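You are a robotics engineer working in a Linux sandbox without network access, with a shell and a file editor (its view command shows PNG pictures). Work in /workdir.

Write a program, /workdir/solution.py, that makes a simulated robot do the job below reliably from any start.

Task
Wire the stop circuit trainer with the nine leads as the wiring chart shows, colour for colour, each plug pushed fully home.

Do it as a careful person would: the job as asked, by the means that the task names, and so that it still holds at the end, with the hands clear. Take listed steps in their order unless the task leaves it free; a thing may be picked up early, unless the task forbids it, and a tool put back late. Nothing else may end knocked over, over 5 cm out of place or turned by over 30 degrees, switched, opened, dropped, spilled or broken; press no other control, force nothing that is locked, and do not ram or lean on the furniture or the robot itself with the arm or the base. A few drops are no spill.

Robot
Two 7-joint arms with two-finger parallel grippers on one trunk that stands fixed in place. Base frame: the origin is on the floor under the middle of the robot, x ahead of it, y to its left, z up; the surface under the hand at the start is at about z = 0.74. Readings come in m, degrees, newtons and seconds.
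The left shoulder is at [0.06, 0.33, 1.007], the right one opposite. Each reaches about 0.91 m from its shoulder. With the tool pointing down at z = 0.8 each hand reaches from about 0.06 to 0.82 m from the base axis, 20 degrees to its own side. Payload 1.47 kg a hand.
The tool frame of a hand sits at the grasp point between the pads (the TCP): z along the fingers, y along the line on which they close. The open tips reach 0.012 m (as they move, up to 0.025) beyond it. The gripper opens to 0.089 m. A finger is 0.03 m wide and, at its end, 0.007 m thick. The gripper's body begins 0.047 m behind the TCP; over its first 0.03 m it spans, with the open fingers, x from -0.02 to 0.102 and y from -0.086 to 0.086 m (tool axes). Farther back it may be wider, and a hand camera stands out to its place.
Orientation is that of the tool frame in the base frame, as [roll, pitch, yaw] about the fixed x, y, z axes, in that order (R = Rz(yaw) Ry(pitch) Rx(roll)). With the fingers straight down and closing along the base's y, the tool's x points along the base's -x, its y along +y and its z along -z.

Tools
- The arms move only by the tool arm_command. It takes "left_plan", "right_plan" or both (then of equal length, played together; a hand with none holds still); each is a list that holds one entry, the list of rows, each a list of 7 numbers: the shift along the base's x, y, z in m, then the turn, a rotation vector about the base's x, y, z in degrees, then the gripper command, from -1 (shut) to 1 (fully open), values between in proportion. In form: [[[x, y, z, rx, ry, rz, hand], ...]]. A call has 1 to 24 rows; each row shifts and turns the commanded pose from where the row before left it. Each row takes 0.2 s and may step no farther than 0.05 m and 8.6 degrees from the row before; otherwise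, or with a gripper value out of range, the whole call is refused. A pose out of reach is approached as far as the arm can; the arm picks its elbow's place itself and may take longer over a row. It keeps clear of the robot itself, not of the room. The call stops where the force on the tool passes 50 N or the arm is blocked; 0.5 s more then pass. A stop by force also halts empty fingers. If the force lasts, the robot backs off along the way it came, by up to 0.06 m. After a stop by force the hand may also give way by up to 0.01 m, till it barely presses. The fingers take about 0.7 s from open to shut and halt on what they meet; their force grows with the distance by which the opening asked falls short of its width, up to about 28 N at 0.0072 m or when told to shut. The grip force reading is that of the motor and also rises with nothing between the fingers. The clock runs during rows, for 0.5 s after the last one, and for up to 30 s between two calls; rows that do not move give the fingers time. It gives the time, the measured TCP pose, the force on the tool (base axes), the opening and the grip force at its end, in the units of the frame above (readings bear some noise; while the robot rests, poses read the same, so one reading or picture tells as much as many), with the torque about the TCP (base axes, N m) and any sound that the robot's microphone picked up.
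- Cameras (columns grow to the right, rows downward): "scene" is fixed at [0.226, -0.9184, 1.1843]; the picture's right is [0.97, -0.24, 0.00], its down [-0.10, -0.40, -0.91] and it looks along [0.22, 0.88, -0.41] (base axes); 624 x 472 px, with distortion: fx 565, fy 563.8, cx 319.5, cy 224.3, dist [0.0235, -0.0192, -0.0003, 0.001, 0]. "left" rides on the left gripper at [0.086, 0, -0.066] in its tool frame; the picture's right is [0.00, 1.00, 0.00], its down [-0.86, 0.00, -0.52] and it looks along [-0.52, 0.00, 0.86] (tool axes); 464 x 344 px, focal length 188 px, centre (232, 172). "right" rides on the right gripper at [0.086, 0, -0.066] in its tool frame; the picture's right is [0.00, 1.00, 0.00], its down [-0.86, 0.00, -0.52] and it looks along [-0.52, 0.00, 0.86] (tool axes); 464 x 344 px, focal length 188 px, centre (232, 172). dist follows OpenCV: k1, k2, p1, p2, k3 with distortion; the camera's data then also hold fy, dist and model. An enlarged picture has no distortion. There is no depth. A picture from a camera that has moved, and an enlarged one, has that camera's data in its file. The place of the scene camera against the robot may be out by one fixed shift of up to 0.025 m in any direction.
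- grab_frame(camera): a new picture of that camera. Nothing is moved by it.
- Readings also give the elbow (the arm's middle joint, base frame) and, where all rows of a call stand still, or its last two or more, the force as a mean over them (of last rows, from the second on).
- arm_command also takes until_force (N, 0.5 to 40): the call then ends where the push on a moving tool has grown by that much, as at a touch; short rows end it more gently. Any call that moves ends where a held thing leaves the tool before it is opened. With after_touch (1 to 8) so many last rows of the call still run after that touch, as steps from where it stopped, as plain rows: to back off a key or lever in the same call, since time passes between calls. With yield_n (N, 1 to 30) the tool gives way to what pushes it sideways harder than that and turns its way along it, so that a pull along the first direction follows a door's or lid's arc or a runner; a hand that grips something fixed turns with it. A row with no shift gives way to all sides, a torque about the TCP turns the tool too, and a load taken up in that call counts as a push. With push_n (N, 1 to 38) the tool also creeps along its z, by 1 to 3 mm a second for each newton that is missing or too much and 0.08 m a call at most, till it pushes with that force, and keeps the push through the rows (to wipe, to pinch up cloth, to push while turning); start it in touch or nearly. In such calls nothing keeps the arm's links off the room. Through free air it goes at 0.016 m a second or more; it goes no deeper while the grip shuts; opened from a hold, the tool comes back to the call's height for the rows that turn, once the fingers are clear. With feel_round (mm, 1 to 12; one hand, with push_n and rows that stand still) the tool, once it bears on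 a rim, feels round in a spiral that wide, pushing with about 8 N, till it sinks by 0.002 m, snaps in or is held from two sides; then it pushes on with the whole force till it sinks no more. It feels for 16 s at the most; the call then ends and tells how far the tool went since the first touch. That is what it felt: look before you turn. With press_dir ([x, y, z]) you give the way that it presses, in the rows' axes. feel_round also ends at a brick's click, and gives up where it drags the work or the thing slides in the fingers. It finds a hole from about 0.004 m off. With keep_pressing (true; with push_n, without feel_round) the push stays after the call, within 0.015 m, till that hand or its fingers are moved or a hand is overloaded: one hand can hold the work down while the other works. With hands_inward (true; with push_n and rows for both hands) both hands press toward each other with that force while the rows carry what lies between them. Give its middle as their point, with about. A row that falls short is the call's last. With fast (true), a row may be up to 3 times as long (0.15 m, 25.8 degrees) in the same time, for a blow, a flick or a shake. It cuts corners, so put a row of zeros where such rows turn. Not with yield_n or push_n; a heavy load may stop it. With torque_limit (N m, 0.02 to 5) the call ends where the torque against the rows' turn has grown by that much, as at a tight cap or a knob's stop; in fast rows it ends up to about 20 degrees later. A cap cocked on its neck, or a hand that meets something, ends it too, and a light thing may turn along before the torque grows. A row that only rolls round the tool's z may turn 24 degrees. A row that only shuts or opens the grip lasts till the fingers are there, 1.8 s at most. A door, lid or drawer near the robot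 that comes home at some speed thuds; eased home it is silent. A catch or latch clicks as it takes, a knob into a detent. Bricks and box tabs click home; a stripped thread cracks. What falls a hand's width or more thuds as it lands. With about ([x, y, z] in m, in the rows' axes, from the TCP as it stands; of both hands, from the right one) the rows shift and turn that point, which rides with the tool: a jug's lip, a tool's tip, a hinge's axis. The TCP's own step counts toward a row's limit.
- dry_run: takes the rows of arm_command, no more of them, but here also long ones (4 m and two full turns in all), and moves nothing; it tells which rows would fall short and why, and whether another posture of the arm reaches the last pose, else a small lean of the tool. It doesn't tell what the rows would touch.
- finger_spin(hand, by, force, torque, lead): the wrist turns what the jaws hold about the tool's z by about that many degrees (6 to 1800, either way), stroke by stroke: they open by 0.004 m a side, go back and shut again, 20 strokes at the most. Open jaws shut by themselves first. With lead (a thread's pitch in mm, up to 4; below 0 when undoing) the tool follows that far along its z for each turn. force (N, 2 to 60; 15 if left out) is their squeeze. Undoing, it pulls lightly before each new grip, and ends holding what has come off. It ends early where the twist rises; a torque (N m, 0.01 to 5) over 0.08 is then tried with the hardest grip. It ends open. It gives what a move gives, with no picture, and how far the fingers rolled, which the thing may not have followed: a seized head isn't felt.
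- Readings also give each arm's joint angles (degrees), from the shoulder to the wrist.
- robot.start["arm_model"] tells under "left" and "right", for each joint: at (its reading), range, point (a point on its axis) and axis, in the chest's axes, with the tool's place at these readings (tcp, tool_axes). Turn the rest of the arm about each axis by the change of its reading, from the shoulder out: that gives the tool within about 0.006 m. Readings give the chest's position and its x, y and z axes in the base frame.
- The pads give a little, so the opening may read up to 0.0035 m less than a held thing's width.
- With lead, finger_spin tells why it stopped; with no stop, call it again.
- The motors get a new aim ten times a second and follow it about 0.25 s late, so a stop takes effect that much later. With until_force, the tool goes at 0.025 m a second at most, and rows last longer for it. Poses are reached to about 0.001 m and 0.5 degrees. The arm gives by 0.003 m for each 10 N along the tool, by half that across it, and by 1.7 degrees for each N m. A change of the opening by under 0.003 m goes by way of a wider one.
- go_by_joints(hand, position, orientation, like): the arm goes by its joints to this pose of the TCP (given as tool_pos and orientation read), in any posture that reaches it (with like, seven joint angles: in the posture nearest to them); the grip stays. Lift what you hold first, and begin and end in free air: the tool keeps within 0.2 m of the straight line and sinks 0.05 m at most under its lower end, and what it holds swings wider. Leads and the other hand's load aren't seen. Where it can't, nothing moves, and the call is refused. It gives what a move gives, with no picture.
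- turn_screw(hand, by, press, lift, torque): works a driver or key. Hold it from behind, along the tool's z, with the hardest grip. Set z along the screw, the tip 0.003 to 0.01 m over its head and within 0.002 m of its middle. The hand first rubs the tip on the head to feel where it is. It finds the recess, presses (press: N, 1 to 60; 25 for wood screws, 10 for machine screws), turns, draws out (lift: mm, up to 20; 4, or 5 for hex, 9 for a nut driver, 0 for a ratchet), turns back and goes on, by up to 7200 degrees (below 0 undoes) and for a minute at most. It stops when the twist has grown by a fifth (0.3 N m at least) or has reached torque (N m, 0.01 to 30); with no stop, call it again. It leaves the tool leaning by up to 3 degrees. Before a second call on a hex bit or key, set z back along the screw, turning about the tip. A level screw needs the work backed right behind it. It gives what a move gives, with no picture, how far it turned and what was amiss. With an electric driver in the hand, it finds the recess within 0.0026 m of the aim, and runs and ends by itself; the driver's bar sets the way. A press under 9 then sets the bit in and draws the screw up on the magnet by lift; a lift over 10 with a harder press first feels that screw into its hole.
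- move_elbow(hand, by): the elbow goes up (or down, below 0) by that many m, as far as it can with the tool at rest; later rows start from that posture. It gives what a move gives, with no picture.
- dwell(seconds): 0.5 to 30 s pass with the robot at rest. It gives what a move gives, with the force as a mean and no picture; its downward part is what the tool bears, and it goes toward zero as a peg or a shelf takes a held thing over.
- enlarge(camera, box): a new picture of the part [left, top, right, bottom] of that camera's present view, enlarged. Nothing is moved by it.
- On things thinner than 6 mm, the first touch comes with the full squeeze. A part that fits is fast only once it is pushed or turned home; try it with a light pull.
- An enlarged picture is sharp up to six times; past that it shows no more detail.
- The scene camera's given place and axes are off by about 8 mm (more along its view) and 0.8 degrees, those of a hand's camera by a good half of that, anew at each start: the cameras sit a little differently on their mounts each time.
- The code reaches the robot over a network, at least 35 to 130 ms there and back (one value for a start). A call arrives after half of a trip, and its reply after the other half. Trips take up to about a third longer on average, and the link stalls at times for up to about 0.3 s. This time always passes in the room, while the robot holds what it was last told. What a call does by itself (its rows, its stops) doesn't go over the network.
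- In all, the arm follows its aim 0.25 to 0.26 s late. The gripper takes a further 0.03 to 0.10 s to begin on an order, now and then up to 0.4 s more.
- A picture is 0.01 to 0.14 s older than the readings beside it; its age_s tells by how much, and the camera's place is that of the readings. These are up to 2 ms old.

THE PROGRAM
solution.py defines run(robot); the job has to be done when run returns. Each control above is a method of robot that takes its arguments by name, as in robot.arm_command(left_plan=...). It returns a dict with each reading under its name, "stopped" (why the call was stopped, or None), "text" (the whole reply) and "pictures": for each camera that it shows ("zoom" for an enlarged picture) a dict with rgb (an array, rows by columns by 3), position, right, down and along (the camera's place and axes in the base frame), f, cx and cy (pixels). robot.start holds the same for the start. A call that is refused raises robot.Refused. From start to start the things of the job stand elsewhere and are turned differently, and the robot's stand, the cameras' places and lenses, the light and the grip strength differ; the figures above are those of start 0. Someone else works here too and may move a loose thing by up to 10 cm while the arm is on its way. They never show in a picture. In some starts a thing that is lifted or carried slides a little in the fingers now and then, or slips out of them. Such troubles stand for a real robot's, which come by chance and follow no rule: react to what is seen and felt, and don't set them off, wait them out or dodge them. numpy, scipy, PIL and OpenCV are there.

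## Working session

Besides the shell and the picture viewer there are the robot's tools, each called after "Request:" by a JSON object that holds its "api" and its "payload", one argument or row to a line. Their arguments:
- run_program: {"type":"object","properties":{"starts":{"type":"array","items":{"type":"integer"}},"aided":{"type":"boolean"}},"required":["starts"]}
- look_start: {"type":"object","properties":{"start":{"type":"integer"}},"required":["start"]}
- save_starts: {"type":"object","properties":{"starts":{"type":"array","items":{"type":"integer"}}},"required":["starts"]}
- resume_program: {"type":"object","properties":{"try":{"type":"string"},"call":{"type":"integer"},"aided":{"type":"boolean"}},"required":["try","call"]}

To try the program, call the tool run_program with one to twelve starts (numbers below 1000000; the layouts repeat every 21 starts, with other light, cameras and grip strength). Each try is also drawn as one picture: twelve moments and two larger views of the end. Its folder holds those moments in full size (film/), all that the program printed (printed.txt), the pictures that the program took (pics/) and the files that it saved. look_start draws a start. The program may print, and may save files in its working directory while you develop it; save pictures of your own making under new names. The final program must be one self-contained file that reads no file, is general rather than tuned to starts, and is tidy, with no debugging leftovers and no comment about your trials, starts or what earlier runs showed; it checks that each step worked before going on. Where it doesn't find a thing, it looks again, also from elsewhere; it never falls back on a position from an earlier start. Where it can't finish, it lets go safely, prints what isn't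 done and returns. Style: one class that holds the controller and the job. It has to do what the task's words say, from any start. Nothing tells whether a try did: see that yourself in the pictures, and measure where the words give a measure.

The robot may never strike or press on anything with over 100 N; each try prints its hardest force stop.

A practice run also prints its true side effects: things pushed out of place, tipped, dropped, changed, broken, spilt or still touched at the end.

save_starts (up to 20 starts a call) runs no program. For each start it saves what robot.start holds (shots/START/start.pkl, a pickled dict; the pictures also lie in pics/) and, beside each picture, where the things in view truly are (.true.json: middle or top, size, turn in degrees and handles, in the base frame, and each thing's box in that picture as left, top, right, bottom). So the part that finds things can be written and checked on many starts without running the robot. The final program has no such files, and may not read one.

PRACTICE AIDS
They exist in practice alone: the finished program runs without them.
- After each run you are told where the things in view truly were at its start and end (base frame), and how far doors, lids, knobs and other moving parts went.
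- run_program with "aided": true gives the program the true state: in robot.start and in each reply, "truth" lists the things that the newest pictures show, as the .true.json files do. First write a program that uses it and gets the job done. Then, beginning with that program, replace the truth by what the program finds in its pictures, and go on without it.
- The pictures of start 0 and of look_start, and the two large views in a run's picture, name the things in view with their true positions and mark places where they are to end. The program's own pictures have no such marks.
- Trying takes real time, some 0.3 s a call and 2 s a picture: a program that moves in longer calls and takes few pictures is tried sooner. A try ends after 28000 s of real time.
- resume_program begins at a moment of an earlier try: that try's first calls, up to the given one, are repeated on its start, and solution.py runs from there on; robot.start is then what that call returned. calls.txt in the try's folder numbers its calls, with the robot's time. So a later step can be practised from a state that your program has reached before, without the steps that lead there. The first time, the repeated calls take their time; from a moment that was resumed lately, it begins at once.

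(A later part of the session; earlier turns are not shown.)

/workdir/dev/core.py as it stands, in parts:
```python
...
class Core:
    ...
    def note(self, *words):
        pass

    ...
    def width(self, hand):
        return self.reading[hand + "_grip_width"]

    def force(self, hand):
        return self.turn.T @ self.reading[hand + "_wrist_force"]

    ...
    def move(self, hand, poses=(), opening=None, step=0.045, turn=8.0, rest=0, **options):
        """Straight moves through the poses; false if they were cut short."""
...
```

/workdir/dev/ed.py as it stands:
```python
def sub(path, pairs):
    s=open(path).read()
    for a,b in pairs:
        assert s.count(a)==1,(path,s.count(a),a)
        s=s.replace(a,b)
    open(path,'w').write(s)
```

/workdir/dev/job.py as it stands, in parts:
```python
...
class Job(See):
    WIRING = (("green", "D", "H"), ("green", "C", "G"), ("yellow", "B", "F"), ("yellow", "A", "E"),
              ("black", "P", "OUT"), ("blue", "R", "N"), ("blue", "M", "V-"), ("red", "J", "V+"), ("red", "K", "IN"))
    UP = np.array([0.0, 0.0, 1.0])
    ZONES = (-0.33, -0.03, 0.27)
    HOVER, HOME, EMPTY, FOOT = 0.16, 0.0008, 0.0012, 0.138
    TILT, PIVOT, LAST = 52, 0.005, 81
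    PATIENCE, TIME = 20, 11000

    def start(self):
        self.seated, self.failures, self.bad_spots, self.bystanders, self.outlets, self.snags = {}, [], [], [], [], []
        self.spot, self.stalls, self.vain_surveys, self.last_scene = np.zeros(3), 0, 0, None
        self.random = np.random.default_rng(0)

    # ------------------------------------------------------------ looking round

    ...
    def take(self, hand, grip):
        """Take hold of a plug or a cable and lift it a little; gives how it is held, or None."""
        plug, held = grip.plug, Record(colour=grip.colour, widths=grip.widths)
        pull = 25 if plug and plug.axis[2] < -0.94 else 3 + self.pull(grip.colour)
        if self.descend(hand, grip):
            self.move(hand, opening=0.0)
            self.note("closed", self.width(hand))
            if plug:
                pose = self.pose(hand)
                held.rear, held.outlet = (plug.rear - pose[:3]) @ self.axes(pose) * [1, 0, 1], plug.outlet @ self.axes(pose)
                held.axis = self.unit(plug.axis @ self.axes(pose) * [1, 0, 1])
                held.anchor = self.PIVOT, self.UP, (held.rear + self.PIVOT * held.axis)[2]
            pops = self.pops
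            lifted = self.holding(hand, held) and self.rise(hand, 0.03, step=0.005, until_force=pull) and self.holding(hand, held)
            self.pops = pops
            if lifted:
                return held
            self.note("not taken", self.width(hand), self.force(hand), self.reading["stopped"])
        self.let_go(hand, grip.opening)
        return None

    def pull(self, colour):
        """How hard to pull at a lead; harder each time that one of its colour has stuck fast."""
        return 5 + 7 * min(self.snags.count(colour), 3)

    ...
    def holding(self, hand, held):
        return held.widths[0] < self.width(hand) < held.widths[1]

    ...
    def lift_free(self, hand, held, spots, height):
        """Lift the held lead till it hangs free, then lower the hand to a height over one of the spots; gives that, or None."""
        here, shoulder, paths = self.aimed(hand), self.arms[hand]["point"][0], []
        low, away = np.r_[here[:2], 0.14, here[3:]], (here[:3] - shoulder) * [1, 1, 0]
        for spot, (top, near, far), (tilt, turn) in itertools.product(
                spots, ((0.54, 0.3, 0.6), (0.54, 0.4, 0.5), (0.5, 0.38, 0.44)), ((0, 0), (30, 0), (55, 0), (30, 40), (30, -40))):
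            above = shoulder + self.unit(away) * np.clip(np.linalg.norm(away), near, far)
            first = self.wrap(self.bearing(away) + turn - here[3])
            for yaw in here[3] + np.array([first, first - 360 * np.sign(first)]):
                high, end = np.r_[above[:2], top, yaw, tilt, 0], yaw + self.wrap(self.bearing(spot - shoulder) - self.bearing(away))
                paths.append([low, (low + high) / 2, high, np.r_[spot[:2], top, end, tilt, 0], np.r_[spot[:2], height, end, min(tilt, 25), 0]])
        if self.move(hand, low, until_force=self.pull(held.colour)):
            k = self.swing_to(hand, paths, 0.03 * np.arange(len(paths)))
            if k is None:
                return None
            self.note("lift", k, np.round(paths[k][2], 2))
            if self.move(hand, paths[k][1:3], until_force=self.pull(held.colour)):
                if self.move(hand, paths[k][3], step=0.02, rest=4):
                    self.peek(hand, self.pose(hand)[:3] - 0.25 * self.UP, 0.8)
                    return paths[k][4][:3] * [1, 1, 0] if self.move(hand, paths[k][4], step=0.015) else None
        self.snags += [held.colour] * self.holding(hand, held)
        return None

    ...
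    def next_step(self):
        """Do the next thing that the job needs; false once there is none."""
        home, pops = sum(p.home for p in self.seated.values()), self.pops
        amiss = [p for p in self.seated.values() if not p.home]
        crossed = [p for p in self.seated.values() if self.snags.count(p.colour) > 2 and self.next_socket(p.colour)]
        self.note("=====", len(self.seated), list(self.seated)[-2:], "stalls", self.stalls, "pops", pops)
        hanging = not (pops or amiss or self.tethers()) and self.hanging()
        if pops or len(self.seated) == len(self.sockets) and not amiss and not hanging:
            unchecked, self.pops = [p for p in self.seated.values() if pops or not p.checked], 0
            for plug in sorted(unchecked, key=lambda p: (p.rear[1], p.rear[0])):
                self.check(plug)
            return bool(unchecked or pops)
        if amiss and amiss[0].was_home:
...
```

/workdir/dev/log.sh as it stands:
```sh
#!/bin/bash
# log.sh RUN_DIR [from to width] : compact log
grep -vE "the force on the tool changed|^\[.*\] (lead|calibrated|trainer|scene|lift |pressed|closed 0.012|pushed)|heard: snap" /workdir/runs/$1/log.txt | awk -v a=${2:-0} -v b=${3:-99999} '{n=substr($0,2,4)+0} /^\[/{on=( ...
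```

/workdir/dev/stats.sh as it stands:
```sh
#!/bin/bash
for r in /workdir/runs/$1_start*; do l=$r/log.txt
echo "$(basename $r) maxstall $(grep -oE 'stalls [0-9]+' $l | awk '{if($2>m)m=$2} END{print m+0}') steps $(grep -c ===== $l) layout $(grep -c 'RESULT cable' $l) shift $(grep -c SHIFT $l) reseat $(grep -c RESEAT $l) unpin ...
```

```bash
cd /workdir; for r in runs/038_*; do grep -n -E "passed 50|over 50|50 N|blocked" $r/log.txt | cut -c1-330 | sed "s|^|$(basename $r) |"; done | head -30; sed -n 330,400p dev/core.py
```

```text
038_start404 255:[ 722 1223.6   166]   cmd right 14 {'until_force': 19} [ -0.1184  -0.1705   0.0904 -63.0285  -0.       0.4   ] w 0.0003 F [0.7 0.2 1.7]  ['heard: snap', 'stopped in row 7 (right hand): the force on the tool passed its limit at 50 N (the readings are from after the stop); the commanded pose is now the measured one']
038_start412 219:[ 567  924.9    96]   cmd right 13 {'until_force': 28} [-0.0365  0.0923  0.0926 44.4437  0.1     0.    ] w 0.0 F [ 0.2 -0.5  2.2]  ['stopped in row 10 (right hand): the force on the tool passed its limit at 50 N (the readings are from after the stop); the commanded pose is now the measured one']
038_start413 732:[2067 3426.0   315]   cmd right 13 {'until_force': 28} [ 0.0028 -0.2225  0.0925 26.6914  0.2    -0.2   ] w 0.0001 F [ 0.4 -0.3  0.9]  ['stopped in row 9 (right hand): the force on the tool passed its limit at 50 N (the readings are from after the stop); the commanded pose is now the measured one']
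038_start413 879:[2510 4128.9   360]   cmd left 14 {'until_force': 28} [-0.0363 -0.0888  0.0901 72.6914  0.1    -0.1   ] w 0.0003 F [-0.4 -0.3  0.9]  ['heard: snap', 'stopped in row 11 (left hand): the force on the tool passed its limit at 50 N (the readings are from after the stop); the commanded pose is now the measured one']
038_start414 490:[1497 2503.7   258]   cmd left 13 {'until_force': 28} [ -0.0776  -0.0025   0.0924 -43.5371   0.1      0.    ] w 0.0 F [-1.1  0.   1.9]  ['stopped in row 11 (left hand): the force on the tool passed its limit at 50 N (the readings are from after the stop); the commanded pose is now the measured one']
038_start416 576:[1769 2919.9   315]   cmd right 13 {'until_force': 28} [-0.0764  0.0031  0.0926 38.216   0.3     0.    ] w 0.0002 F [1.1 0.2 1.7]  ['heard: snap', 'stopped in row 9 (right hand): the force on the tool passed its limit at 50 N (the readings are from after the stop); the commanded pose is now the measured one']
038_start416 768:[2352 3846.8   385]   cmd right 13 {'until_force': 28} [-0.0769 -0.0837  0.0926 -0.184   0.2     0.5   ] w 0.0003 F [0.4 0.4 1.2]  ['heard: snap', 'stopped in row 10 (right hand): the force on the tool passed its limit at 50 N (the readings are from after the stop); the commanded pose is now the measured one']
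    def reach(self, hand, pose, q=None, sag=0.12, step=0.045):
        """Bring the hand through free air to a pose, in a good posture."""
        if q is None:
            (q,), (strain,) = self.postures(hand, pose)
            if strain >= 1:
                return False
        end, safe = self.foresee(hand, pose)
        if not safe or np.abs(end - q).max() > 0.3:
            if not self.glide(hand, q, sag) and sag > 0.1 and self.roundabout(hand, q):
                self.glide(hand, q, sag)
        return self.travel(hand, pose, step=step, rest=1)

    # ------------------------------------------------------------ cameras

    def eye_pose(self, eye, yaw, tilt):
        """The pose that puts the camera at eye."""
        pose = np.array([0, 0, 0, yaw, tilt, 0], float)
        pose[:3] = eye - self.axes(pose) @ self.EYE
        return pose

    def camera(self, view):
        """Place and axes (rows: right, down, along) of a view's camera, as calibrated."""
        axes, mount = np.array([view["right"], view["down"], view["along"]]), self.mount[view["hand"]]
        place = view["position"] + mount[:3] @ axes + mount[6:]
        return self.turn.T @ (place - self.origin), Rotation.from_rotvec(mount[3:6]).as_matrix() @ axes @ self.turn

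    def matrix(self, view):
        place, axes = self.camera(view)
        lens = np.array([[view["f"], 0, view["cx"] - 0.5], [0, view["f"], view["cy"] - 0.5], [0, 0, 1]])
        return lens @ np.c_[axes, -axes @ place]

    def project(self, view, points):
        m = self.matrix(view)
        p = np.asarray(points) @ m[:, :3].T + m[:, 3]
        return p[..., :2] / np.maximum(p[..., 2:], 1e-3)

    def picture(self, hand, box):
        """An enlarged picture of a part of the hand camera's view."""
        view = dict(self.robot.enlarge(camera=hand, box=[int(round(b)) for b in box])["pictures"]["zoom"])
        view.update(hand=hand, tool=self.measured(hand), width=self.width(hand))
        return view

    def look(self, hand, point, span):
        """A picture about span wide of what lies round the point."""
        lens, pose = self.lens[hand], self.pose(hand)
        seen = self.EYE_AXES @ ((point - pose[:3]) @ self.axes(pose) - self.eye[hand])
        size = 2 * np.array([lens["cx"], lens["cy"]])
        half = size / 2 * np.clip(lens["f"] * span / seen[2] / size[0], 1 / 6, 1)
        middle = np.clip(size / 2 + lens["f"] * seen[:2] / seen[2], half, size - half)
        return self.picture(hand, np.r_[middle - half, middle + half])

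    def flatten(self, view, image, z, corner, shape, pitch):
        """What the view shows of a level plane; rows run along x and columns along y."""
        plane = np.array([[0, pitch, corner[0]], [pitch, 0, corner[1]], [0, 0, z], [0, 0, 1]])
        return cv2.warpPerspective(image, self.matrix(view) @ plane, (shape[1], shape[0]),
                                   flags=cv2.INTER_LINEAR | cv2.WARP_INVERSE_MAP)

    @staticmethod
    def sample(image, pixels):
        flat = pixels.reshape(-1, 2)
        values = ndimage.map_coordinates(image, [flat[:, 1], flat[:, 0]], output=np.float32, order=1, cval=np.nan)
        return values.reshape(pixels.shape[:-1])

    # ------------------------------------------------------------ the trainer

    def find_trainer(self, views):
        """Match the pattern of sockets to the dark rings in the views; gives how well it fits, and the bench's frame."""
        self.set_frame(self.TABLE_FRAME)
        pitch, corner, shape = 0.002, np.array([0.1, -0.7]), (330, 700)
        offsets = np.array(list(self.sockets.values()))[:, :2]
        radius = np.hypot(*np.mgrid[-8:9, -8:9]) * pitch
```

```bash
cd /workdir/dev; cat ed.py; python - <<'E'
from ed import sub
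sub('job.py','''            self.note("not taken", self.width(hand), self.force(hand), self.reading["stopped"])
''','''            self.note("not taken", self.width(hand), self.force(hand), self.reading["stopped"])
            self.snags += [grip.colour] * self.holding(hand, held)
''')
sub('job.py','return 5 + 7 * min(self.snags.count(colour), 3)','return 5 + 11 * min(self.snags.count(colour), 2)')
sub('job.py','''            if self.move(hand, paths[k][1:3], until_force=self.pull(held.colour)):
''','''            if self.move(hand, paths[k][1:3], until_force=self.pull(held.colour)):
                self.snags = [colour for colour in self.snags if colour != held.colour]
''')
sub('job.py','self.snags.count(p.colour) > 2','self.snags.count(p.colour) > 3')
sub('job.py','PATIENCE, TIME = 20, 11000','PATIENCE, TIME = 20, 8500')
E
grep -n "snags" job.py; cat build.py
```

```text
def sub(path, pairs):
    s=open(path).read()
    for a,b in pairs:
        assert s.count(a)==1,(path,s.count(a),a)
        s=s.replace(a,b)
    open(path,'w').write(s)
14:        self.seated, self.failures, self.bad_spots, self.bystanders, self.outlets, self.snags = {}, [], [], [], [], []
294:        return 5 + 7 * min(self.snags.count(colour), 3)
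625:        self.snags += [held.colour] * self.holding(hand, held)
982:        crossed = [p for p in self.seated.values() if self.snags.count(p.colour) > 2 and self.next_socket(p.colour)]
1000:            self.snags = []
"""build.py [debug] : merge core/see/job into /workdir/solution.py"""
import ast, sys, re
debug = 'debug' in sys.argv
HEAD = '''"""Wires the stop circuit trainer: nine leads, eighteen plugs, colour for colour.

The hand cameras are calibrated on the trainer's sockets. Pictures from several sides give a model of the leads in
space. Lead by lead, from the top of the heap, each plug is taken, turned upright against the panel's wall, put into
its socket and pressed home. At the end every plug is felt once more. Lengths are in metres, angles in degrees.
"""
import contextlib
import itertools
from types import SimpleNamespace as Record

import cv2
import numpy as np
from scipy import linalg, ndimage, optimize
from scipy.spatial import cKDTree
from scipy.spatial.transform import Rotation


class Wirer:
    """The robot's controller and the job."""

'''
DROP = ('note', 'show', 'peek', 'told')
consts, methods = [], []
for name in ('job', 'core', 'see'):
    src = open('/workdir/dev/%s.py' % name).read(); lines = src.split('\n')
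    cls = [n for n in ast.parse(src).body if isinstance(n, ast.ClassDef)][0]
    kill = set()
    for node in ast.walk(cls):
        if isinstance(node, ast.FunctionDef) and node.name in DROP and not debug:
            kill |= set(range(node.lineno - 2, node.end_lineno))
        if isinstance(node, ast.Expr) and isinstance(node.value, ast.Call) and getattr(node.value.func, 'attr', '') in DROP and not debug:
            kill |= set(range(node.lineno - 1, node.end_lineno))
    first = [n for n in cls.body if isinstance(n, ast.FunctionDef)][0]
    last_const = max(n.end_lineno for n in cls.body if isinstance(n, ast.Assign))
    consts.append((name, '\n'.join(lines[cls.lineno:last_const])))
    methods.append((name, '\n'.join(l for k, l in enumerate(lines) if k >= last_const and k not in kill).strip('\n')))
consts, methods = dict(consts), dict(methods)
text = HEAD + '\n\n'.join(consts[n] for n in ('job', 'core', 'see')) + '\n\n' + '\n\n'.join(methods[n] for n in ('core', 'see', 'job')) + '\n'
text = text.replace('See.LENGTH', 'LENGTH')
if debug:
    d = open('/workdir/dev/dbg.py').read(); v = open('/workdir/dev/vis.py').read(); r = open('/workdir/dev/rig.py').read()
    d = d[:d.index('    @property')]
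    text += '\n\nimport traceback\n' + d + '\n' + v[v.index('BGR='):v.index('def likeim')] + v[v.index('def top'):]
    text += r[r.index('class T('):r.index('def go(')].replace('Job', 'Wirer').replace('vis.top', 'top')
    text += '''    def next_step(s):
        s.dump('step_%04d.pkl'%s.ncalls)
        if time.time()-s.t0>60*175: s.note('WALL TIME'); return False
        try: return super().next_step()
        except Exception:
            s.note('ERROR',traceback.format_exc()); raise
def run(robot):
    cv2.setNumThreads(1)
    s=T(robot); s.t0=time.time(); s.scene_cam={k:v for k,v in robot.start['pictures']['scene'].items() if k!='rgb'}; s.run(); s.dump('end.pkl')
    print(len(s.seated),'seated; wall min',round((time.time()-s.t0)/60),'cpu',round(time.process_time()))
'''
else:
    text += '\n\ndef run(robot):\n    cv2.setNumThreads(1)\n    Wirer(robot).run()\n'
out = [a for a in sys.argv[1:] if a.endswith('.py')] or ['/workdir/solution.py']
compile(text, out[0], 'exec'); open(out[0], 'w').write(text); print(out[0], text.count('\n'), 'lines')Traceback (most recent call last):
  File "<stdin>", line 2, in <module>
TypeError: sub() takes 2 positional arguments but 3 were given
```

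```bash
cd /workdir/dev; python - <<'E'
from ed import sub
sub('job.py',[('''            self.note("not taken", self.width(hand), self.force(hand), self.reading["stopped"])
''','''            self.note("not taken", self.width(hand), self.force(hand), self.reading["stopped"])
            self.snags += [grip.colour] * self.holding(hand, held)
'''),
('return 5 + 7 * min(self.snags.count(colour), 3)','return 5 + 11 * min(self.snags.count(colour), 2)'),
('''            if self.move(hand, paths[k][1:3], until_force=self.pull(held.colour)):
''','''            if self.move(hand, paths[k][1:3], until_force=self.pull(held.colour)):
                self.snags = [colour for colour in self.snags if colour != held.colour]
'''),
('self.snags.count(p.colour) > 2','self.snags.count(p.colour) > 3'),
('PATIENCE, TIME = 20, 11000','PATIENCE, TIME = 20, 8500')])
E
grep -n "snags" job.py; sed -i 's/60\*175/60*165/' build.py; python build.py /tmp/tidy.py; python -m pyflakes /tmp/tidy.py 2>&1 | head; python build.py debug; mkdir -p old/v41; cp core.py see.py job.py old/v41/
```

```text
14:        self.seated, self.failures, self.bad_spots, self.bystanders, self.outlets, self.snags = {}, [], [], [], [], []
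289:            self.snags += [grip.colour] * self.holding(hand, held)
295:        return 5 + 11 * min(self.snags.count(colour), 2)
623:                self.snags = [colour for colour in self.snags if colour != held.colour]
627:        self.snags += [held.colour] * self.holding(hand, held)
984:        crossed = [p for p in self.seated.values() if self.snags.count(p.colour) > 3 and self.next_socket(p.colour)]
1002:            self.snags = []
/tmp/tidy.py 2084 lines
python3.13: No module named pyflakes
/workdir/solution.py 2225 lines
```

Request:
{"api": "run_program", "payload": {
  "starts": [504,505,506,507,511,512,513,514,516,520,522,524]
}}

```text
start 504: the program ran to its end; ended at 4004 s after 2539 calls; force stops 0; side effects: none; picture: runs/041_start504/film.png
truly, at the start (base frame, m): yellow lead middle [0.526, 0.147, 0.759]; yellow plug middle [0.456, 0.194, 0.745], turned -60.0 degrees; yellow plug middle [0.504, 0.048, 0.747], turned -9.0 degrees; yellow lead middle [0.584, 0.123, 0.75]; yellow plug middle [0.538, 0.237, 0.746], turned 138.0 degrees; yellow plug middle [0.477, 0.103, 0.747], turned -43.0 degrees; green lead middle [0.628, 0.12, 0.75]; green plug middle [0.563, 0.2, 0.747], turned -86.0 degrees; green plug middle [0.606, 0.208, 0.746], turned -68.0 degrees; green lead middle [0.676, -0.105, 0.747]; green plug middle [0.62, -0.097, 0.746], turned -155.0 degrees; green plug middle [0.607, -0.132, 0.745], turned 82.0 degrees; black lead middle [0.514, 0.003, 0.757]; black plug middle [0.489, -0.074, 0.762], turned -136.0 degrees; black plug middle [0.484, 0.164, 0.746], turned -47.0 degrees; blue lead middle [0.543, -0.216, 0.761]
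truly, at the end (base frame, m): yellow lead middle [0.313, -0.031, 0.786]; yellow plug middle [0.391, -0.09, 0.781], turned -8.0 degrees; yellow plug middle [0.346, -0.002, 0.781], turned 56.0 degrees; yellow lead middle [0.525, -0.06, 0.769]; yellow plug middle [0.434, -0.005, 0.781], turned -94.0 degrees; yellow plug middle [0.434, -0.094, 0.781], turned -80.0 degrees; green lead middle [0.238, -0.044, 0.747]; green plug middle [0.307, -0.002, 0.781], turned 48.0 degrees; green plug middle [0.306, -0.095, 0.781], turned 93.0 degrees; green lead middle [0.337, -0.021, 0.799]; green plug middle [0.346, -0.094, 0.781], turned 78.0 degrees; green plug middle [0.39, -0.009, 0.781], turned -176.0 degrees; black lead middle [0.265, -0.26, 0.777]; black plug middle [0.307, -0.268, 0.781], turned 127.0 degrees; black plug middle [0.306, -0.181, 0.781], turned 107.0 degrees; blue lead middle [0.344, -0.271, 0.782]
All nine leads are wired, and each plug was felt to be home.
18 seated; wall min 106 cpu 319

start 505: the program ran to its end; ended at 5412 s after 3247 calls; force stops 1, the hardest at 50 N; side effects: none; picture: runs/041_start505/film.png
truly, at the start (base frame, m): yellow lead middle [0.659, 0.391, 0.746]; yellow plug middle [0.785, 0.368, 0.746], turned -55.0 degrees; yellow plug middle [0.577, 0.285, 0.746], turned 4.0 degrees; yellow lead middle [0.616, 0.322, 0.751]; yellow plug middle [0.545, 0.416, 0.746], turned 83.0 degrees; yellow plug middle [0.553, 0.34, 0.746], turned 82.0 degrees; green lead middle [0.672, 0.37, 0.752]; green plug middle [0.747, 0.459, 0.746], turned 80.0 degrees; green plug middle [0.639, 0.408, 0.745], turned -62.0 degrees; green lead middle [0.75, 0.067, 0.753]; green plug middle [0.694, 0.145, 0.768], turned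 -90.0 degrees; green plug middle [0.66, 0.003, 0.747], turned -52.0 degrees; black lead middle [0.695, -0.092, 0.758]; black plug middle [0.638, -0.185, 0.747], turned -93.0 degrees; blue lead middle [0.67, 0.096, 0.765]; blue plug middle [0.645, 0.194, 0.747], turned 140.0 degrees
truly, at the end (base frame, m): yellow lead middle [0.454, 0.122, 0.785]; yellow plug middle [0.536, 0.108, 0.781], turned 54.0 degrees; yellow plug middle [0.497, 0.192, 0.781], turned 137.0 degrees; yellow lead middle [0.637, 0.204, 0.788]; yellow plug middle [0.583, 0.198, 0.781], turned -44.0 degrees; yellow plug middle [0.584, 0.108, 0.781], turned -52.0 degrees; green lead middle [0.463, 0.187, 0.783]; green plug middle [0.456, 0.105, 0.781], turned 88.0 degrees; green plug middle [0.457, 0.199, 0.781], turned 39.0 degrees; green lead middle [0.532, 0.225, 0.798]; green plug middle [0.537, 0.198, 0.781], turned 42.0 degrees; green plug middle [0.501, 0.11, 0.781], turned -9.0 degrees; black lead middle [0.396, 0.036, 0.75]; black plug middle [0.457, -0.062, 0.781], turned 44.0 degrees; black plug middle [0.459, 0.024, 0.781], turned 16.0 degrees; blue lead middle [0.511, -0.024, 0.782]
All nine leads are wired, and each plug was felt to be home.
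18 seated; wall min 134 cpu 528

start 506: the program ran to its end; ended at 3684 s after 2287 calls; force stops 1, the hardest at 50 N; side effects: none; picture: runs/041_start506/film.png
truly, at the start (base frame, m): yellow lead middle [0.667, 0.289, 0.749]; yellow plug middle [0.589, 0.228, 0.746], turned -146.0 degrees; yellow plug middle [0.64, 0.205, 0.746], turned -85.0 degrees; yellow lead middle [0.529, 0.183, 0.758]; yellow plug middle [0.427, 0.195, 0.746], turned 160.0 degrees; yellow plug middle [0.453, 0.15, 0.746], turned -133.0 degrees; green lead middle [0.483, 0.066, 0.746]; green plug middle [0.503, -0.11, 0.745], turned -11.0 degrees; green plug middle [0.486, 0.233, 0.746], turned 10.0 degrees; green lead middle [0.581, 0.016, 0.754]; green plug middle [0.504, -0.016, 0.747], turned -156.0 degrees; green plug middle [0.544, -0.038, 0.768], turned -87.0 degrees; black lead middle [0.532, -0.208, 0.764]; black plug middle [0.545, -0.073, 0.768], turned -90.0 degrees; black plug middle [0.49, -0.347, 0.747], turned 145.0 degrees; blue lead middle [0.54, -0.149, 0.763]
truly, at the end (base frame, m): yellow lead middle [0.352, -0.046, 0.781]; yellow plug middle [0.354, 0.047, 0.781], turned -60.0 degrees; yellow plug middle [0.386, -0.046, 0.781], turned 105.0 degrees; yellow lead middle [0.488, 0.017, 0.794]; yellow plug middle [0.434, 0.048, 0.781], turned -57.0 degrees; yellow plug middle [0.434, -0.045, 0.781], turned -89.0 degrees; green lead middle [0.404, 0.024, 0.79]; green plug middle [0.346, -0.047, 0.781], turned 118.0 degrees; green plug middle [0.393, 0.048, 0.781], turned -54.0 degrees; green lead middle [0.359, 0.022, 0.783]; green plug middle [0.306, -0.044, 0.781], turned 81.0 degrees; green plug middle [0.308, 0.049,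 0.781], turned 24.0 degrees; black lead middle [0.283, -0.188, 0.797]; black plug middle [0.307, -0.218, 0.781], turned 133.0 degrees; black plug middle [0.306, -0.132, 0.781], turned 116.0 degrees; blue lead middle [0.344, -0.221, 0.784]
All nine leads are wired, and each plug was felt to be home.
18 seated; wall min 91 cpu 275

start 507: the program ran to its end; ended at 4070 s after 2730 calls; force stops 1, the hardest at 50 N; side effects: none; picture: runs/041_start507/film.png
truly, at the start (base frame, m): yellow lead middle [0.616, 0.187, 0.756]; yellow plug middle [0.526, 0.181, 0.747], turned -30.0 degrees; yellow plug middle [0.634, 0.233, 0.746], turned -48.0 degrees; yellow lead middle [0.65, 0.162, 0.75]; yellow plug middle [0.635, 0.271, 0.747], turned 44.0 degrees; yellow plug middle [0.555, 0.042, 0.747], turned -3.0 degrees; green lead middle [0.572, 0.168, 0.762]; green plug middle [0.507, 0.253, 0.745], turned -96.0 degrees; green plug middle [0.594, 0.029, 0.768], turned -90.0 degrees; green lead middle [0.615, 0.022, 0.754]; green plug middle [0.556, 0.099, 0.745], turned 3.0 degrees; green plug middle [0.594, -0.039, 0.768], turned -90.0 degrees; black lead middle [0.644, -0.052, 0.759]; black plug middle [0.554, -0.087, 0.747], turned -7.0 degrees; black plug middle [0.594, -0.107, 0.768], turned -90.0 degrees; blue lead middle [0.59, -0.189, 0.765]
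truly, at the end (base frame, m): yellow lead middle [0.428, -0.046, 0.782]; yellow plug middle [0.398, 0.041, 0.781], turned 157.0 degrees; yellow plug middle [0.436, -0.044, 0.781], turned 84.0 degrees; yellow lead middle [0.44, 0.001, 0.786]; yellow plug middle [0.476, -0.044, 0.781], turned 76.0 degrees; yellow plug middle [0.477, 0.048, 0.781], turned 47.0 degrees; green lead middle [0.378, 0.036, 0.792]; green plug middle [0.397, -0.041, 0.781], turned 39.0 degrees; green plug middle [0.44, 0.049, 0.781], turned 3.0 degrees; green lead middle [0.322, 0.048, 0.79]; green plug middle [0.356, -0.045, 0.781], turned 96.0 degrees; green plug middle [0.357, 0.048, 0.781], turned 44.0 degrees; black lead middle [0.418, -0.235, 0.78]; black plug middle [0.363, -0.133, 0.781], turned -142.0 degrees; black plug middle [0.359, -0.219, 0.781], turned 164.0 degrees; blue lead middle [0.379, -0.341, 0.771]
All nine leads are wired, and each plug was felt to be home.
18 seated; wall min 105 cpu 296

start 511: the program ran to its end; ended at 5311 s after 3257 calls; force stops 0; side effects: none; picture: runs/041_start511/film.png
truly, at the start (base frame, m): yellow lead middle [0.651, 0.252, 0.757]; yellow plug middle [0.606, 0.256, 0.746], turned 28.0 degrees; yellow plug middle [0.605, 0.216, 0.747], turned -134.0 degrees; yellow lead middle [0.809, 0.296, 0.746]; yellow plug middle [0.853, 0.329, 0.747], turned -79.0 degrees; yellow plug middle [0.724, 0.265, 0.746], turned 132.0 degrees; green lead middle [0.651, 0.304, 0.754]; green plug middle [0.603, 0.141, 0.747], turned 62.0 degrees; green plug middle [0.66, 0.416, 0.747], turned 102.0 degrees; green lead middle [0.545, 0.369, 0.753]; green plug middle [0.59, 0.322, 0.746], turned -122.0 degrees; green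 plug middle [0.582, 0.298, 0.754], turned 130.0 degrees; black lead middle [0.674, -0.123, 0.756]; black plug middle [0.717, -0.261, 0.747], turned -160.0 degrees; black plug middle [0.602, 0.013, 0.75], turned 135.0 degrees; blue lead middle [0.549, -0.067, 0.777]
truly, at the end (base frame, m): yellow lead middle [0.496, 0.164, 0.791]; yellow plug middle [0.486, 0.107, 0.781], turned 68.0 degrees; yellow plug middle [0.447, 0.198, 0.781], turned 51.0 degrees; yellow lead middle [0.505, 0.147, 0.794]; yellow plug middle [0.526, 0.106, 0.781], turned 74.0 degrees; yellow plug middle [0.527, 0.198, 0.781], turned 49.0 degrees; green lead middle [0.506, 0.179, 0.788]; green plug middle [0.448, 0.109, 0.781], turned 28.0 degrees; green plug middle [0.487, 0.198, 0.781], turned 39.0 degrees; green lead middle [0.407, 0.226, 0.783]; green plug middle [0.407, 0.108, 0.781], turned 51.0 degrees; green plug middle [0.407, 0.198, 0.781], turned 48.0 degrees; black lead middle [0.378, -0.083, 0.785]; black plug middle [0.406, -0.067, 0.781], turned 118.0 degrees; black plug middle [0.406, 0.019, 0.781], turned 102.0 degrees; blue lead middle [0.433, -0.183, 0.765]
All nine leads are wired, and each plug was felt to be home.
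18 seated; wall min 134 cpu 415

start 512: the program ran to its end; ended at 4341 s after 2782 calls; force stops 2, the hardest at 50 N; side effects: none; picture: runs/041_start512/film.png
truly, at the start (base frame, m): yellow lead middle [0.546, 0.275, 0.747]; yellow plug middle [0.547, 0.269, 0.747], turned -105.0 degrees; yellow plug middle [0.487, 0.365, 0.745], turned 18.0 degrees; yellow lead middle [0.604, 0.208, 0.763]; yellow plug middle [0.645, 0.248, 0.746], turned -162.0 degrees; yellow plug middle [0.626, 0.276, 0.746], turned -46.0 degrees; green lead middle [0.635, 0.133, 0.762]; green plug middle [0.594, 0.063, 0.768], turned -90.0 degrees; green plug middle [0.558, 0.188, 0.747], turned -16.0 degrees; green lead middle [0.521, 0.046, 0.772]; green plug middle [0.554, -0.056, 0.748], turned 110.0 degrees; green plug middle [0.495, 0.141, 0.746], turned -81.0 degrees; black lead middle [0.656, -0.261, 0.748]; black plug middle [0.553, -0.149, 0.747], turned 36.0 degrees; black plug middle [0.668, -0.416, 0.749], turned 161.0 degrees; blue lead middle [0.528, 0.091, 0.776]
truly, at the end (base frame, m): yellow lead middle [0.527, -0.042, 0.774]; yellow plug middle [0.484, -0.047, 0.781], turned -121.0 degrees; yellow plug middle [0.484, 0.044, 0.781], turned -106.0 degrees; yellow lead middle [0.378, -0.008, 0.782]; yellow plug middle [0.396, 0.048, 0.781], turned 55.0 degrees; yellow plug middle [0.436, -0.046, 0.781], turned 107.0 degrees; green lead middle [0.312, 0.014, 0.789]; green plug middle [0.359, 0.049, 0.781], turned 17.0 degrees; green plug middle [0.356, -0.045, 0.781], turned 97.0 degrees; green lead middle [0.373, 0.034, 0.789]; green plug middle [0.398, -0.041, 0.781], turned 25.0 degrees; green plug middle [0.437, 0.049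, 0.781], turned 36.0 degrees; black lead middle [0.393, -0.215, 0.788]; black plug middle [0.356, -0.132, 0.781], turned 118.0 degrees; black plug middle [0.357, -0.218, 0.781], turned 142.0 degrees; blue lead middle [0.364, -0.184, 0.798]
All nine leads are wired, and each plug was felt to be home.
18 seated; wall min 113 cpu 379

start 513: the program ran to its end; ended at 3995 s after 2430 calls; force stops 1, the hardest at 50 N; side effects: none; picture: runs/041_start513/film.png
truly, at the start (base frame, m): yellow lead middle [0.605, 0.238, 0.748]; yellow plug middle [0.559, 0.219, 0.747], turned 167.0 degrees; yellow plug middle [0.58, 0.147, 0.768], turned -99.0 degrees; yellow lead middle [0.475, 0.369, 0.744]; yellow plug middle [0.475, 0.312, 0.746], turned 175.0 degrees; yellow plug middle [0.599, 0.32, 0.746], turned -161.0 degrees; green lead middle [0.588, 0.066, 0.76]; green plug middle [0.551, 0.005, 0.746], turned 58.0 degrees; green plug middle [0.594, 0.079, 0.768], turned -90.0 degrees; green lead middle [0.56, 0.046, 0.751]; green plug middle [0.513, 0.204, 0.747], turned 1.0 degrees; green plug middle [0.561, -0.099, 0.748], turned -150.0 degrees; black lead middle [0.567, 0.059, 0.767]; black plug middle [0.541, 0.159, 0.747], turned 5.0 degrees; black plug middle [0.557, 0.089, 0.747], turned -29.0 degrees; blue lead middle [0.651, -0.247, 0.755]
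truly, at the end (base frame, m): yellow lead middle [0.437, 0.125, 0.783]; yellow plug middle [0.479, 0.009, 0.781], turned 19.0 degrees; yellow plug middle [0.483, 0.099, 0.781], turned -41.0 degrees; yellow lead middle [0.423, 0.097, 0.785]; yellow plug middle [0.396, 0.097, 0.781], turned 65.0 degrees; yellow plug middle [0.438, 0.009, 0.781], turned 24.0 degrees; green lead middle [0.31, 0.057, 0.772]; green plug middle [0.357, 0.098, 0.781], turned 43.0 degrees; green plug middle [0.356, 0.007, 0.781], turned 71.0 degrees; green lead middle [0.42, 0.091, 0.799]; green plug middle [0.437, 0.098, 0.781], turned 45.0 degrees; green plug middle [0.397, 0.008, 0.781], turned 42.0 degrees; black lead middle [0.304, -0.155, 0.76]; black plug middle [0.356, -0.081, 0.781], turned 107.0 degrees; black plug middle [0.356, -0.166, 0.782], turned 101.0 degrees; blue lead middle [0.448, -0.204, 0.787]
All nine leads are wired, and each plug was felt to be home.
18 seated; wall min 102 cpu 349

start 514: the program ran to its end; ended at 3926 s after 2416 calls; force stops 1, the hardest at 50 N; side effects: none; picture: runs/041_start514/film.png
truly, at the start (base frame, m): yellow lead middle [0.488, 0.661, 0.755]; yellow plug middle [0.39, 0.637, 0.746], turned -162.0 degrees; yellow plug middle [0.458, 0.668, 0.745], turned -101.0 degrees; yellow lead middle [0.609, 0.541, 0.755]; yellow plug middle [0.504, 0.565, 0.747], turned -145.0 degrees; yellow plug middle [0.568, 0.553, 0.746], turned -100.0 degrees; green lead middle [0.48, 0.569, 0.75]; green plug middle [0.416, 0.564, 0.747], turned 78.0 degrees; green plug middle [0.408, 0.484, 0.747], turned 81.0 degrees; green lead middle [0.54, 0.504, 0.764]; green plug middle [0.492, 0.41, 0.747], turned 21.0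 degrees; green plug middle [0.487, 0.502, 0.745], turned -118.0 degrees; black lead middle [0.644, 0.203, 0.748]; black plug middle [0.619, 0.194, 0.746], turned -86.0 degrees; black plug middle [0.606, 0.158, 0.746], turned 26.0 degrees; blue lead middle [0.484, 0.148, 0.743]
truly, at the end (base frame, m): yellow lead middle [0.348, 0.282, 0.784]; yellow plug middle [0.386, 0.253, 0.781], turned 114.0 degrees; yellow plug middle [0.347, 0.342, 0.781], turned 133.0 degrees; yellow lead middle [0.429, 0.285, 0.798]; yellow plug middle [0.426, 0.348, 0.781], turned 56.0 degrees; yellow plug middle [0.43, 0.26, 0.781], turned 1.0 degrees; green lead middle [0.22, 0.331, 0.79]; green plug middle [0.305, 0.255, 0.781], turned 95.0 degrees; green plug middle [0.306, 0.347, 0.781], turned 65.0 degrees; green lead middle [0.361, 0.327, 0.8]; green plug middle [0.346, 0.255, 0.781], turned 97.0 degrees; green plug middle [0.387, 0.348, 0.781], turned 46.0 degrees; black lead middle [0.281, 0.096, 0.801]; black plug middle [0.313, 0.167, 0.781], turned -140.0 degrees; black plug middle [0.31, 0.081, 0.781], turned -177.0 degrees; blue lead middle [0.356, 0.19, 0.793]
All nine leads are wired, and each plug was felt to be home.
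18 seated; wall min 100 cpu 313

start 516: the program ran to its end; ended at 3454 s after 2156 calls; force stops 0; side effects: none; picture: runs/041_start516/film.png
truly, at the start (base frame, m): yellow lead middle [0.57, 0.276, 0.745]; yellow plug middle [0.541, 0.323, 0.745], turned -33.0 degrees; yellow plug middle [0.619, 0.332, 0.747], turned -123.0 degrees; yellow lead middle [0.627, 0.056, 0.763]; yellow plug middle [0.59, 0.152, 0.746], turned -138.0 degrees; yellow plug middle [0.612, -0.03, 0.747], turned -165.0 degrees; green lead middle [0.479, 0.159, 0.769]; green plug middle [0.451, 0.244, 0.745], turned 51.0 degrees; green plug middle [0.53, 0.238, 0.746], turned 52.0 degrees; green lead middle [0.52, 0.184, 0.756]; green plug middle [0.553, 0.146, 0.745], turned 90.0 degrees; green plug middle [0.601, 0.206, 0.747], turned 97.0 degrees; black lead middle [0.62, -0.226, 0.759]; black plug middle [0.644, -0.073, 0.768], turned -90.0 degrees; black plug middle [0.576, -0.387, 0.746], turned -27.0 degrees; blue lead middle [0.662, -0.153, 0.756]
truly, at the end (base frame, m): yellow lead middle [0.47, -0.038, 0.788]; yellow plug middle [0.527, 0.048, 0.781], turned 57.0 degrees; yellow plug middle [0.526, -0.044, 0.781], turned 84.0 degrees; yellow lead middle [0.46, 0.022, 0.788]; yellow plug middle [0.446, 0.046, 0.781], turned 73.0 degrees; yellow plug middle [0.486, -0.046, 0.781], turned 104.0 degrees; green lead middle [0.438, 0.036, 0.779]; green plug middle [0.406, 0.047, 0.781], turned 60.0 degrees; green plug middle [0.406, -0.043, 0.781], turned 68.0 degrees; green lead middle [0.475, -0.007, 0.789]; green plug middle [0.447, -0.042, 0.781], turned 53.0 degrees; green plug middle [0.486, 0.047, 0.781], turned 60.0 degrees; black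 lead middle [0.378, -0.166, 0.771]; black plug middle [0.414, -0.214, 0.781], turned -73.0 degrees; black plug middle [0.406, -0.132, 0.781], turned 118.0 degrees; blue lead middle [0.476, -0.343, 0.764]
All nine leads are wired, and each plug was felt to be home.
18 seated; wall min 88 cpu 238

start 520: the program ran to its end; ended at 5672 s after 3456 calls; force stops 1, the hardest at 50 N; side effects: none; picture: runs/041_start520/film.png
truly, at the start (base frame, m): yellow lead middle [0.611, 0.205, 0.756]; yellow plug middle [0.553, 0.1, 0.747], turned 45.0 degrees; yellow plug middle [0.548, 0.216, 0.746], turned 83.0 degrees; yellow lead middle [0.535, 0.217, 0.754]; yellow plug middle [0.508, 0.301, 0.746], turned 71.0 degrees; yellow plug middle [0.459, 0.184, 0.747], turned 107.0 degrees; green lead middle [0.585, -0.104, 0.76]; green plug middle [0.548, -0.21, 0.746], turned -169.0 degrees; green plug middle [0.561, -0.022, 0.746], turned -7.0 degrees; green lead middle [0.587, 0.106, 0.762]; green plug middle [0.56, 0.046, 0.745], turned -4.0 degrees; green plug middle [0.517, 0.19, 0.747], turned 7.0 degrees; black lead middle [0.59, -0.156, 0.767]; black plug middle [0.541, -0.275, 0.764], turned -120.0 degrees; black plug middle [0.595, -0.108, 0.768], turned -91.0 degrees; blue lead middle [0.621, -0.198, 0.755]
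truly, at the end (base frame, m): yellow lead middle [0.485, 0.036, 0.806]; yellow plug middle [0.48, 0.05, 0.781], turned -4.0 degrees; yellow plug middle [0.484, -0.042, 0.781], turned -57.0 degrees; yellow lead middle [0.444, 0.025, 0.787]; yellow plug middle [0.397, 0.049, 0.781], turned 37.0 degrees; yellow plug middle [0.436, -0.046, 0.781], turned 101.0 degrees; green lead middle [0.398, -0.014, 0.793]; green plug middle [0.436, 0.043, 0.781], turned 120.0 degrees; green plug middle [0.398, -0.041, 0.781], turned 25.0 degrees; green lead middle [0.366, 0.015, 0.788]; green plug middle [0.356, -0.045, 0.781], turned 91.0 degrees; green plug middle [0.357, 0.048, 0.781], turned 48.0 degrees; black lead middle [0.364, -0.239, 0.784]; black plug middle [0.356, -0.131, 0.781], turned 109.0 degrees; black plug middle [0.357, -0.218, 0.781], turned 135.0 degrees; blue lead middle [0.412, -0.226, 0.783]
All nine leads are wired, and each plug was felt to be home.
18 seated; wall min 144 cpu 524

start 522: the program ran to its end; ended at 6516 s after 4007 calls; force stops 5, the hardest at 50 N; side effects: none; picture: runs/041_start522/film.png
truly, at the start (base frame, m): yellow lead middle [0.523, 0.248, 0.747]; yellow plug middle [0.545, 0.297, 0.745], turned 66.0 degrees; yellow plug middle [0.504, 0.325, 0.746], turned 159.0 degrees; yellow lead middle [0.629, 0.089, 0.762]; yellow plug middle [0.563, 0.215, 0.747], turned 105.0 degrees; yellow plug middle [0.607, 0.029, 0.745], turned 23.0 degrees; green lead middle [0.619, -0.031, 0.754]; green plug middle [0.613, -0.175, 0.747], turned -177.0 degrees; green plug middle [0.644, 0.029, 0.768], turned -90.0 degrees; green lead middle [0.622, -0.079, 0.751]; green plug middle [0.608, 0.106, 0.747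], turned -47.0 degrees; green plug middle [0.608, -0.225, 0.747], turned -64.0 degrees; black lead middle [0.646, 0.024, 0.76]; black plug middle [0.619, 0.165, 0.762], turned -70.0 degrees; black plug middle [0.605, -0.081, 0.746], turned 97.0 degrees; blue lead middle [0.579, -0.401, 0.749]
truly, at the end (base frame, m): yellow lead middle [0.417, 0.022, 0.787]; yellow plug middle [0.486, -0.045, 0.781], turned 99.0 degrees; yellow plug middle [0.463, 0.061, 0.796], turned 46.0 degrees; yellow lead middle [0.477, -0.056, 0.785]; yellow plug middle [0.527, 0.042, 0.781], turned 138.0 degrees; yellow plug middle [0.526, -0.043, 0.781], turned 70.0 degrees; green lead middle [0.397, 0.059, 0.76]; green plug middle [0.337, 0.069, 0.63], turned -22.0 degrees; green plug middle [0.47, 0.006, 0.782], turned -94.0 degrees; green lead middle [0.414, 0.017, 0.792]; green plug middle [0.486, 0.047, 0.781], turned 64.0 degrees; green plug middle [0.446, -0.042, 0.781], turned 54.0 degrees; black lead middle [0.425, -0.175, 0.792]; black plug middle [0.409, -0.219, 0.781], turned 171.0 degrees; black plug middle [0.406, -0.131, 0.781], turned 109.0 degrees; blue lead middle [0.501, -0.216, 0.802]
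Not done: yellow B to F
17 seated; wall min 171 cpu 577

start 524: the program ran to its end; ended at 5240 s after 3221 calls; force stops 0; side effects: none; picture: runs/041_start524/film.png
truly, at the start (base frame, m): yellow lead middle [0.559, 0.192, 0.751]; yellow plug middle [0.511, 0.104, 0.747], turned -170.0 degrees; yellow plug middle [0.607, 0.33, 0.746], turned -76.0 degrees; yellow lead middle [0.539, 0.292, 0.757]; yellow plug middle [0.464, 0.321, 0.746], turned 145.0 degrees; yellow plug middle [0.52, 0.377, 0.747], turned -139.0 degrees; green lead middle [0.511, 0.073, 0.763]; green plug middle [0.515, -0.025, 0.764], turned 61.0 degrees; green plug middle [0.503, 0.19, 0.746], turned -113.0 degrees; green lead middle [0.499, 0.151, 0.751]; green plug middle [0.536, 0.215, 0.768], turned 96.0 degrees; green plug middle [0.442, 0.243, 0.747], turned -19.0 degrees; black lead middle [0.526, -0.107, 0.761]; black plug middle [0.5, 0.054, 0.746], turned 41.0 degrees; black plug middle [0.492, -0.255, 0.747], turned -9.0 degrees; blue lead middle [0.547, -0.265, 0.758]
truly, at the end (base frame, m): yellow lead middle [0.454, 0.059, 0.804]; yellow plug middle [0.433, 0.008, 0.781], turned -46.0 degrees; yellow plug middle [0.434, 0.098, 0.781], turned -52.0 degrees; yellow lead middle [0.335, 0.039, 0.781]; yellow plug middle [0.346, 0.097, 0.781], turned 56.0 degrees; yellow plug middle [0.386, 0.004, 0.781], turned 103.0 degrees; green lead middle [0.33, 0.082, 0.792]; green plug middle [0.386, 0.097, 0.781], turned 59.0 degrees; green plug middle [0.346, 0.006, 0.781], turned 82.0 degrees; green lead middle [0.265, 0.044, 0.777]; green plug middle [0.307, 0.098, 0.781], turned 44.0 degrees; green plug middle [0.306, 0.006, 0.781], turned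 73.0 degrees; black lead middle [0.313, -0.061, 0.783]; black plug middle [0.306, -0.08, 0.781], turned 91.0 degrees; black plug middle [0.314, -0.162, 0.781], turned -55.0 degrees; blue lead middle [0.34, -0.171, 0.787]
All nine leads are wired, and each plug was felt to be home.
18 seated; wall min 130 cpu 444
```

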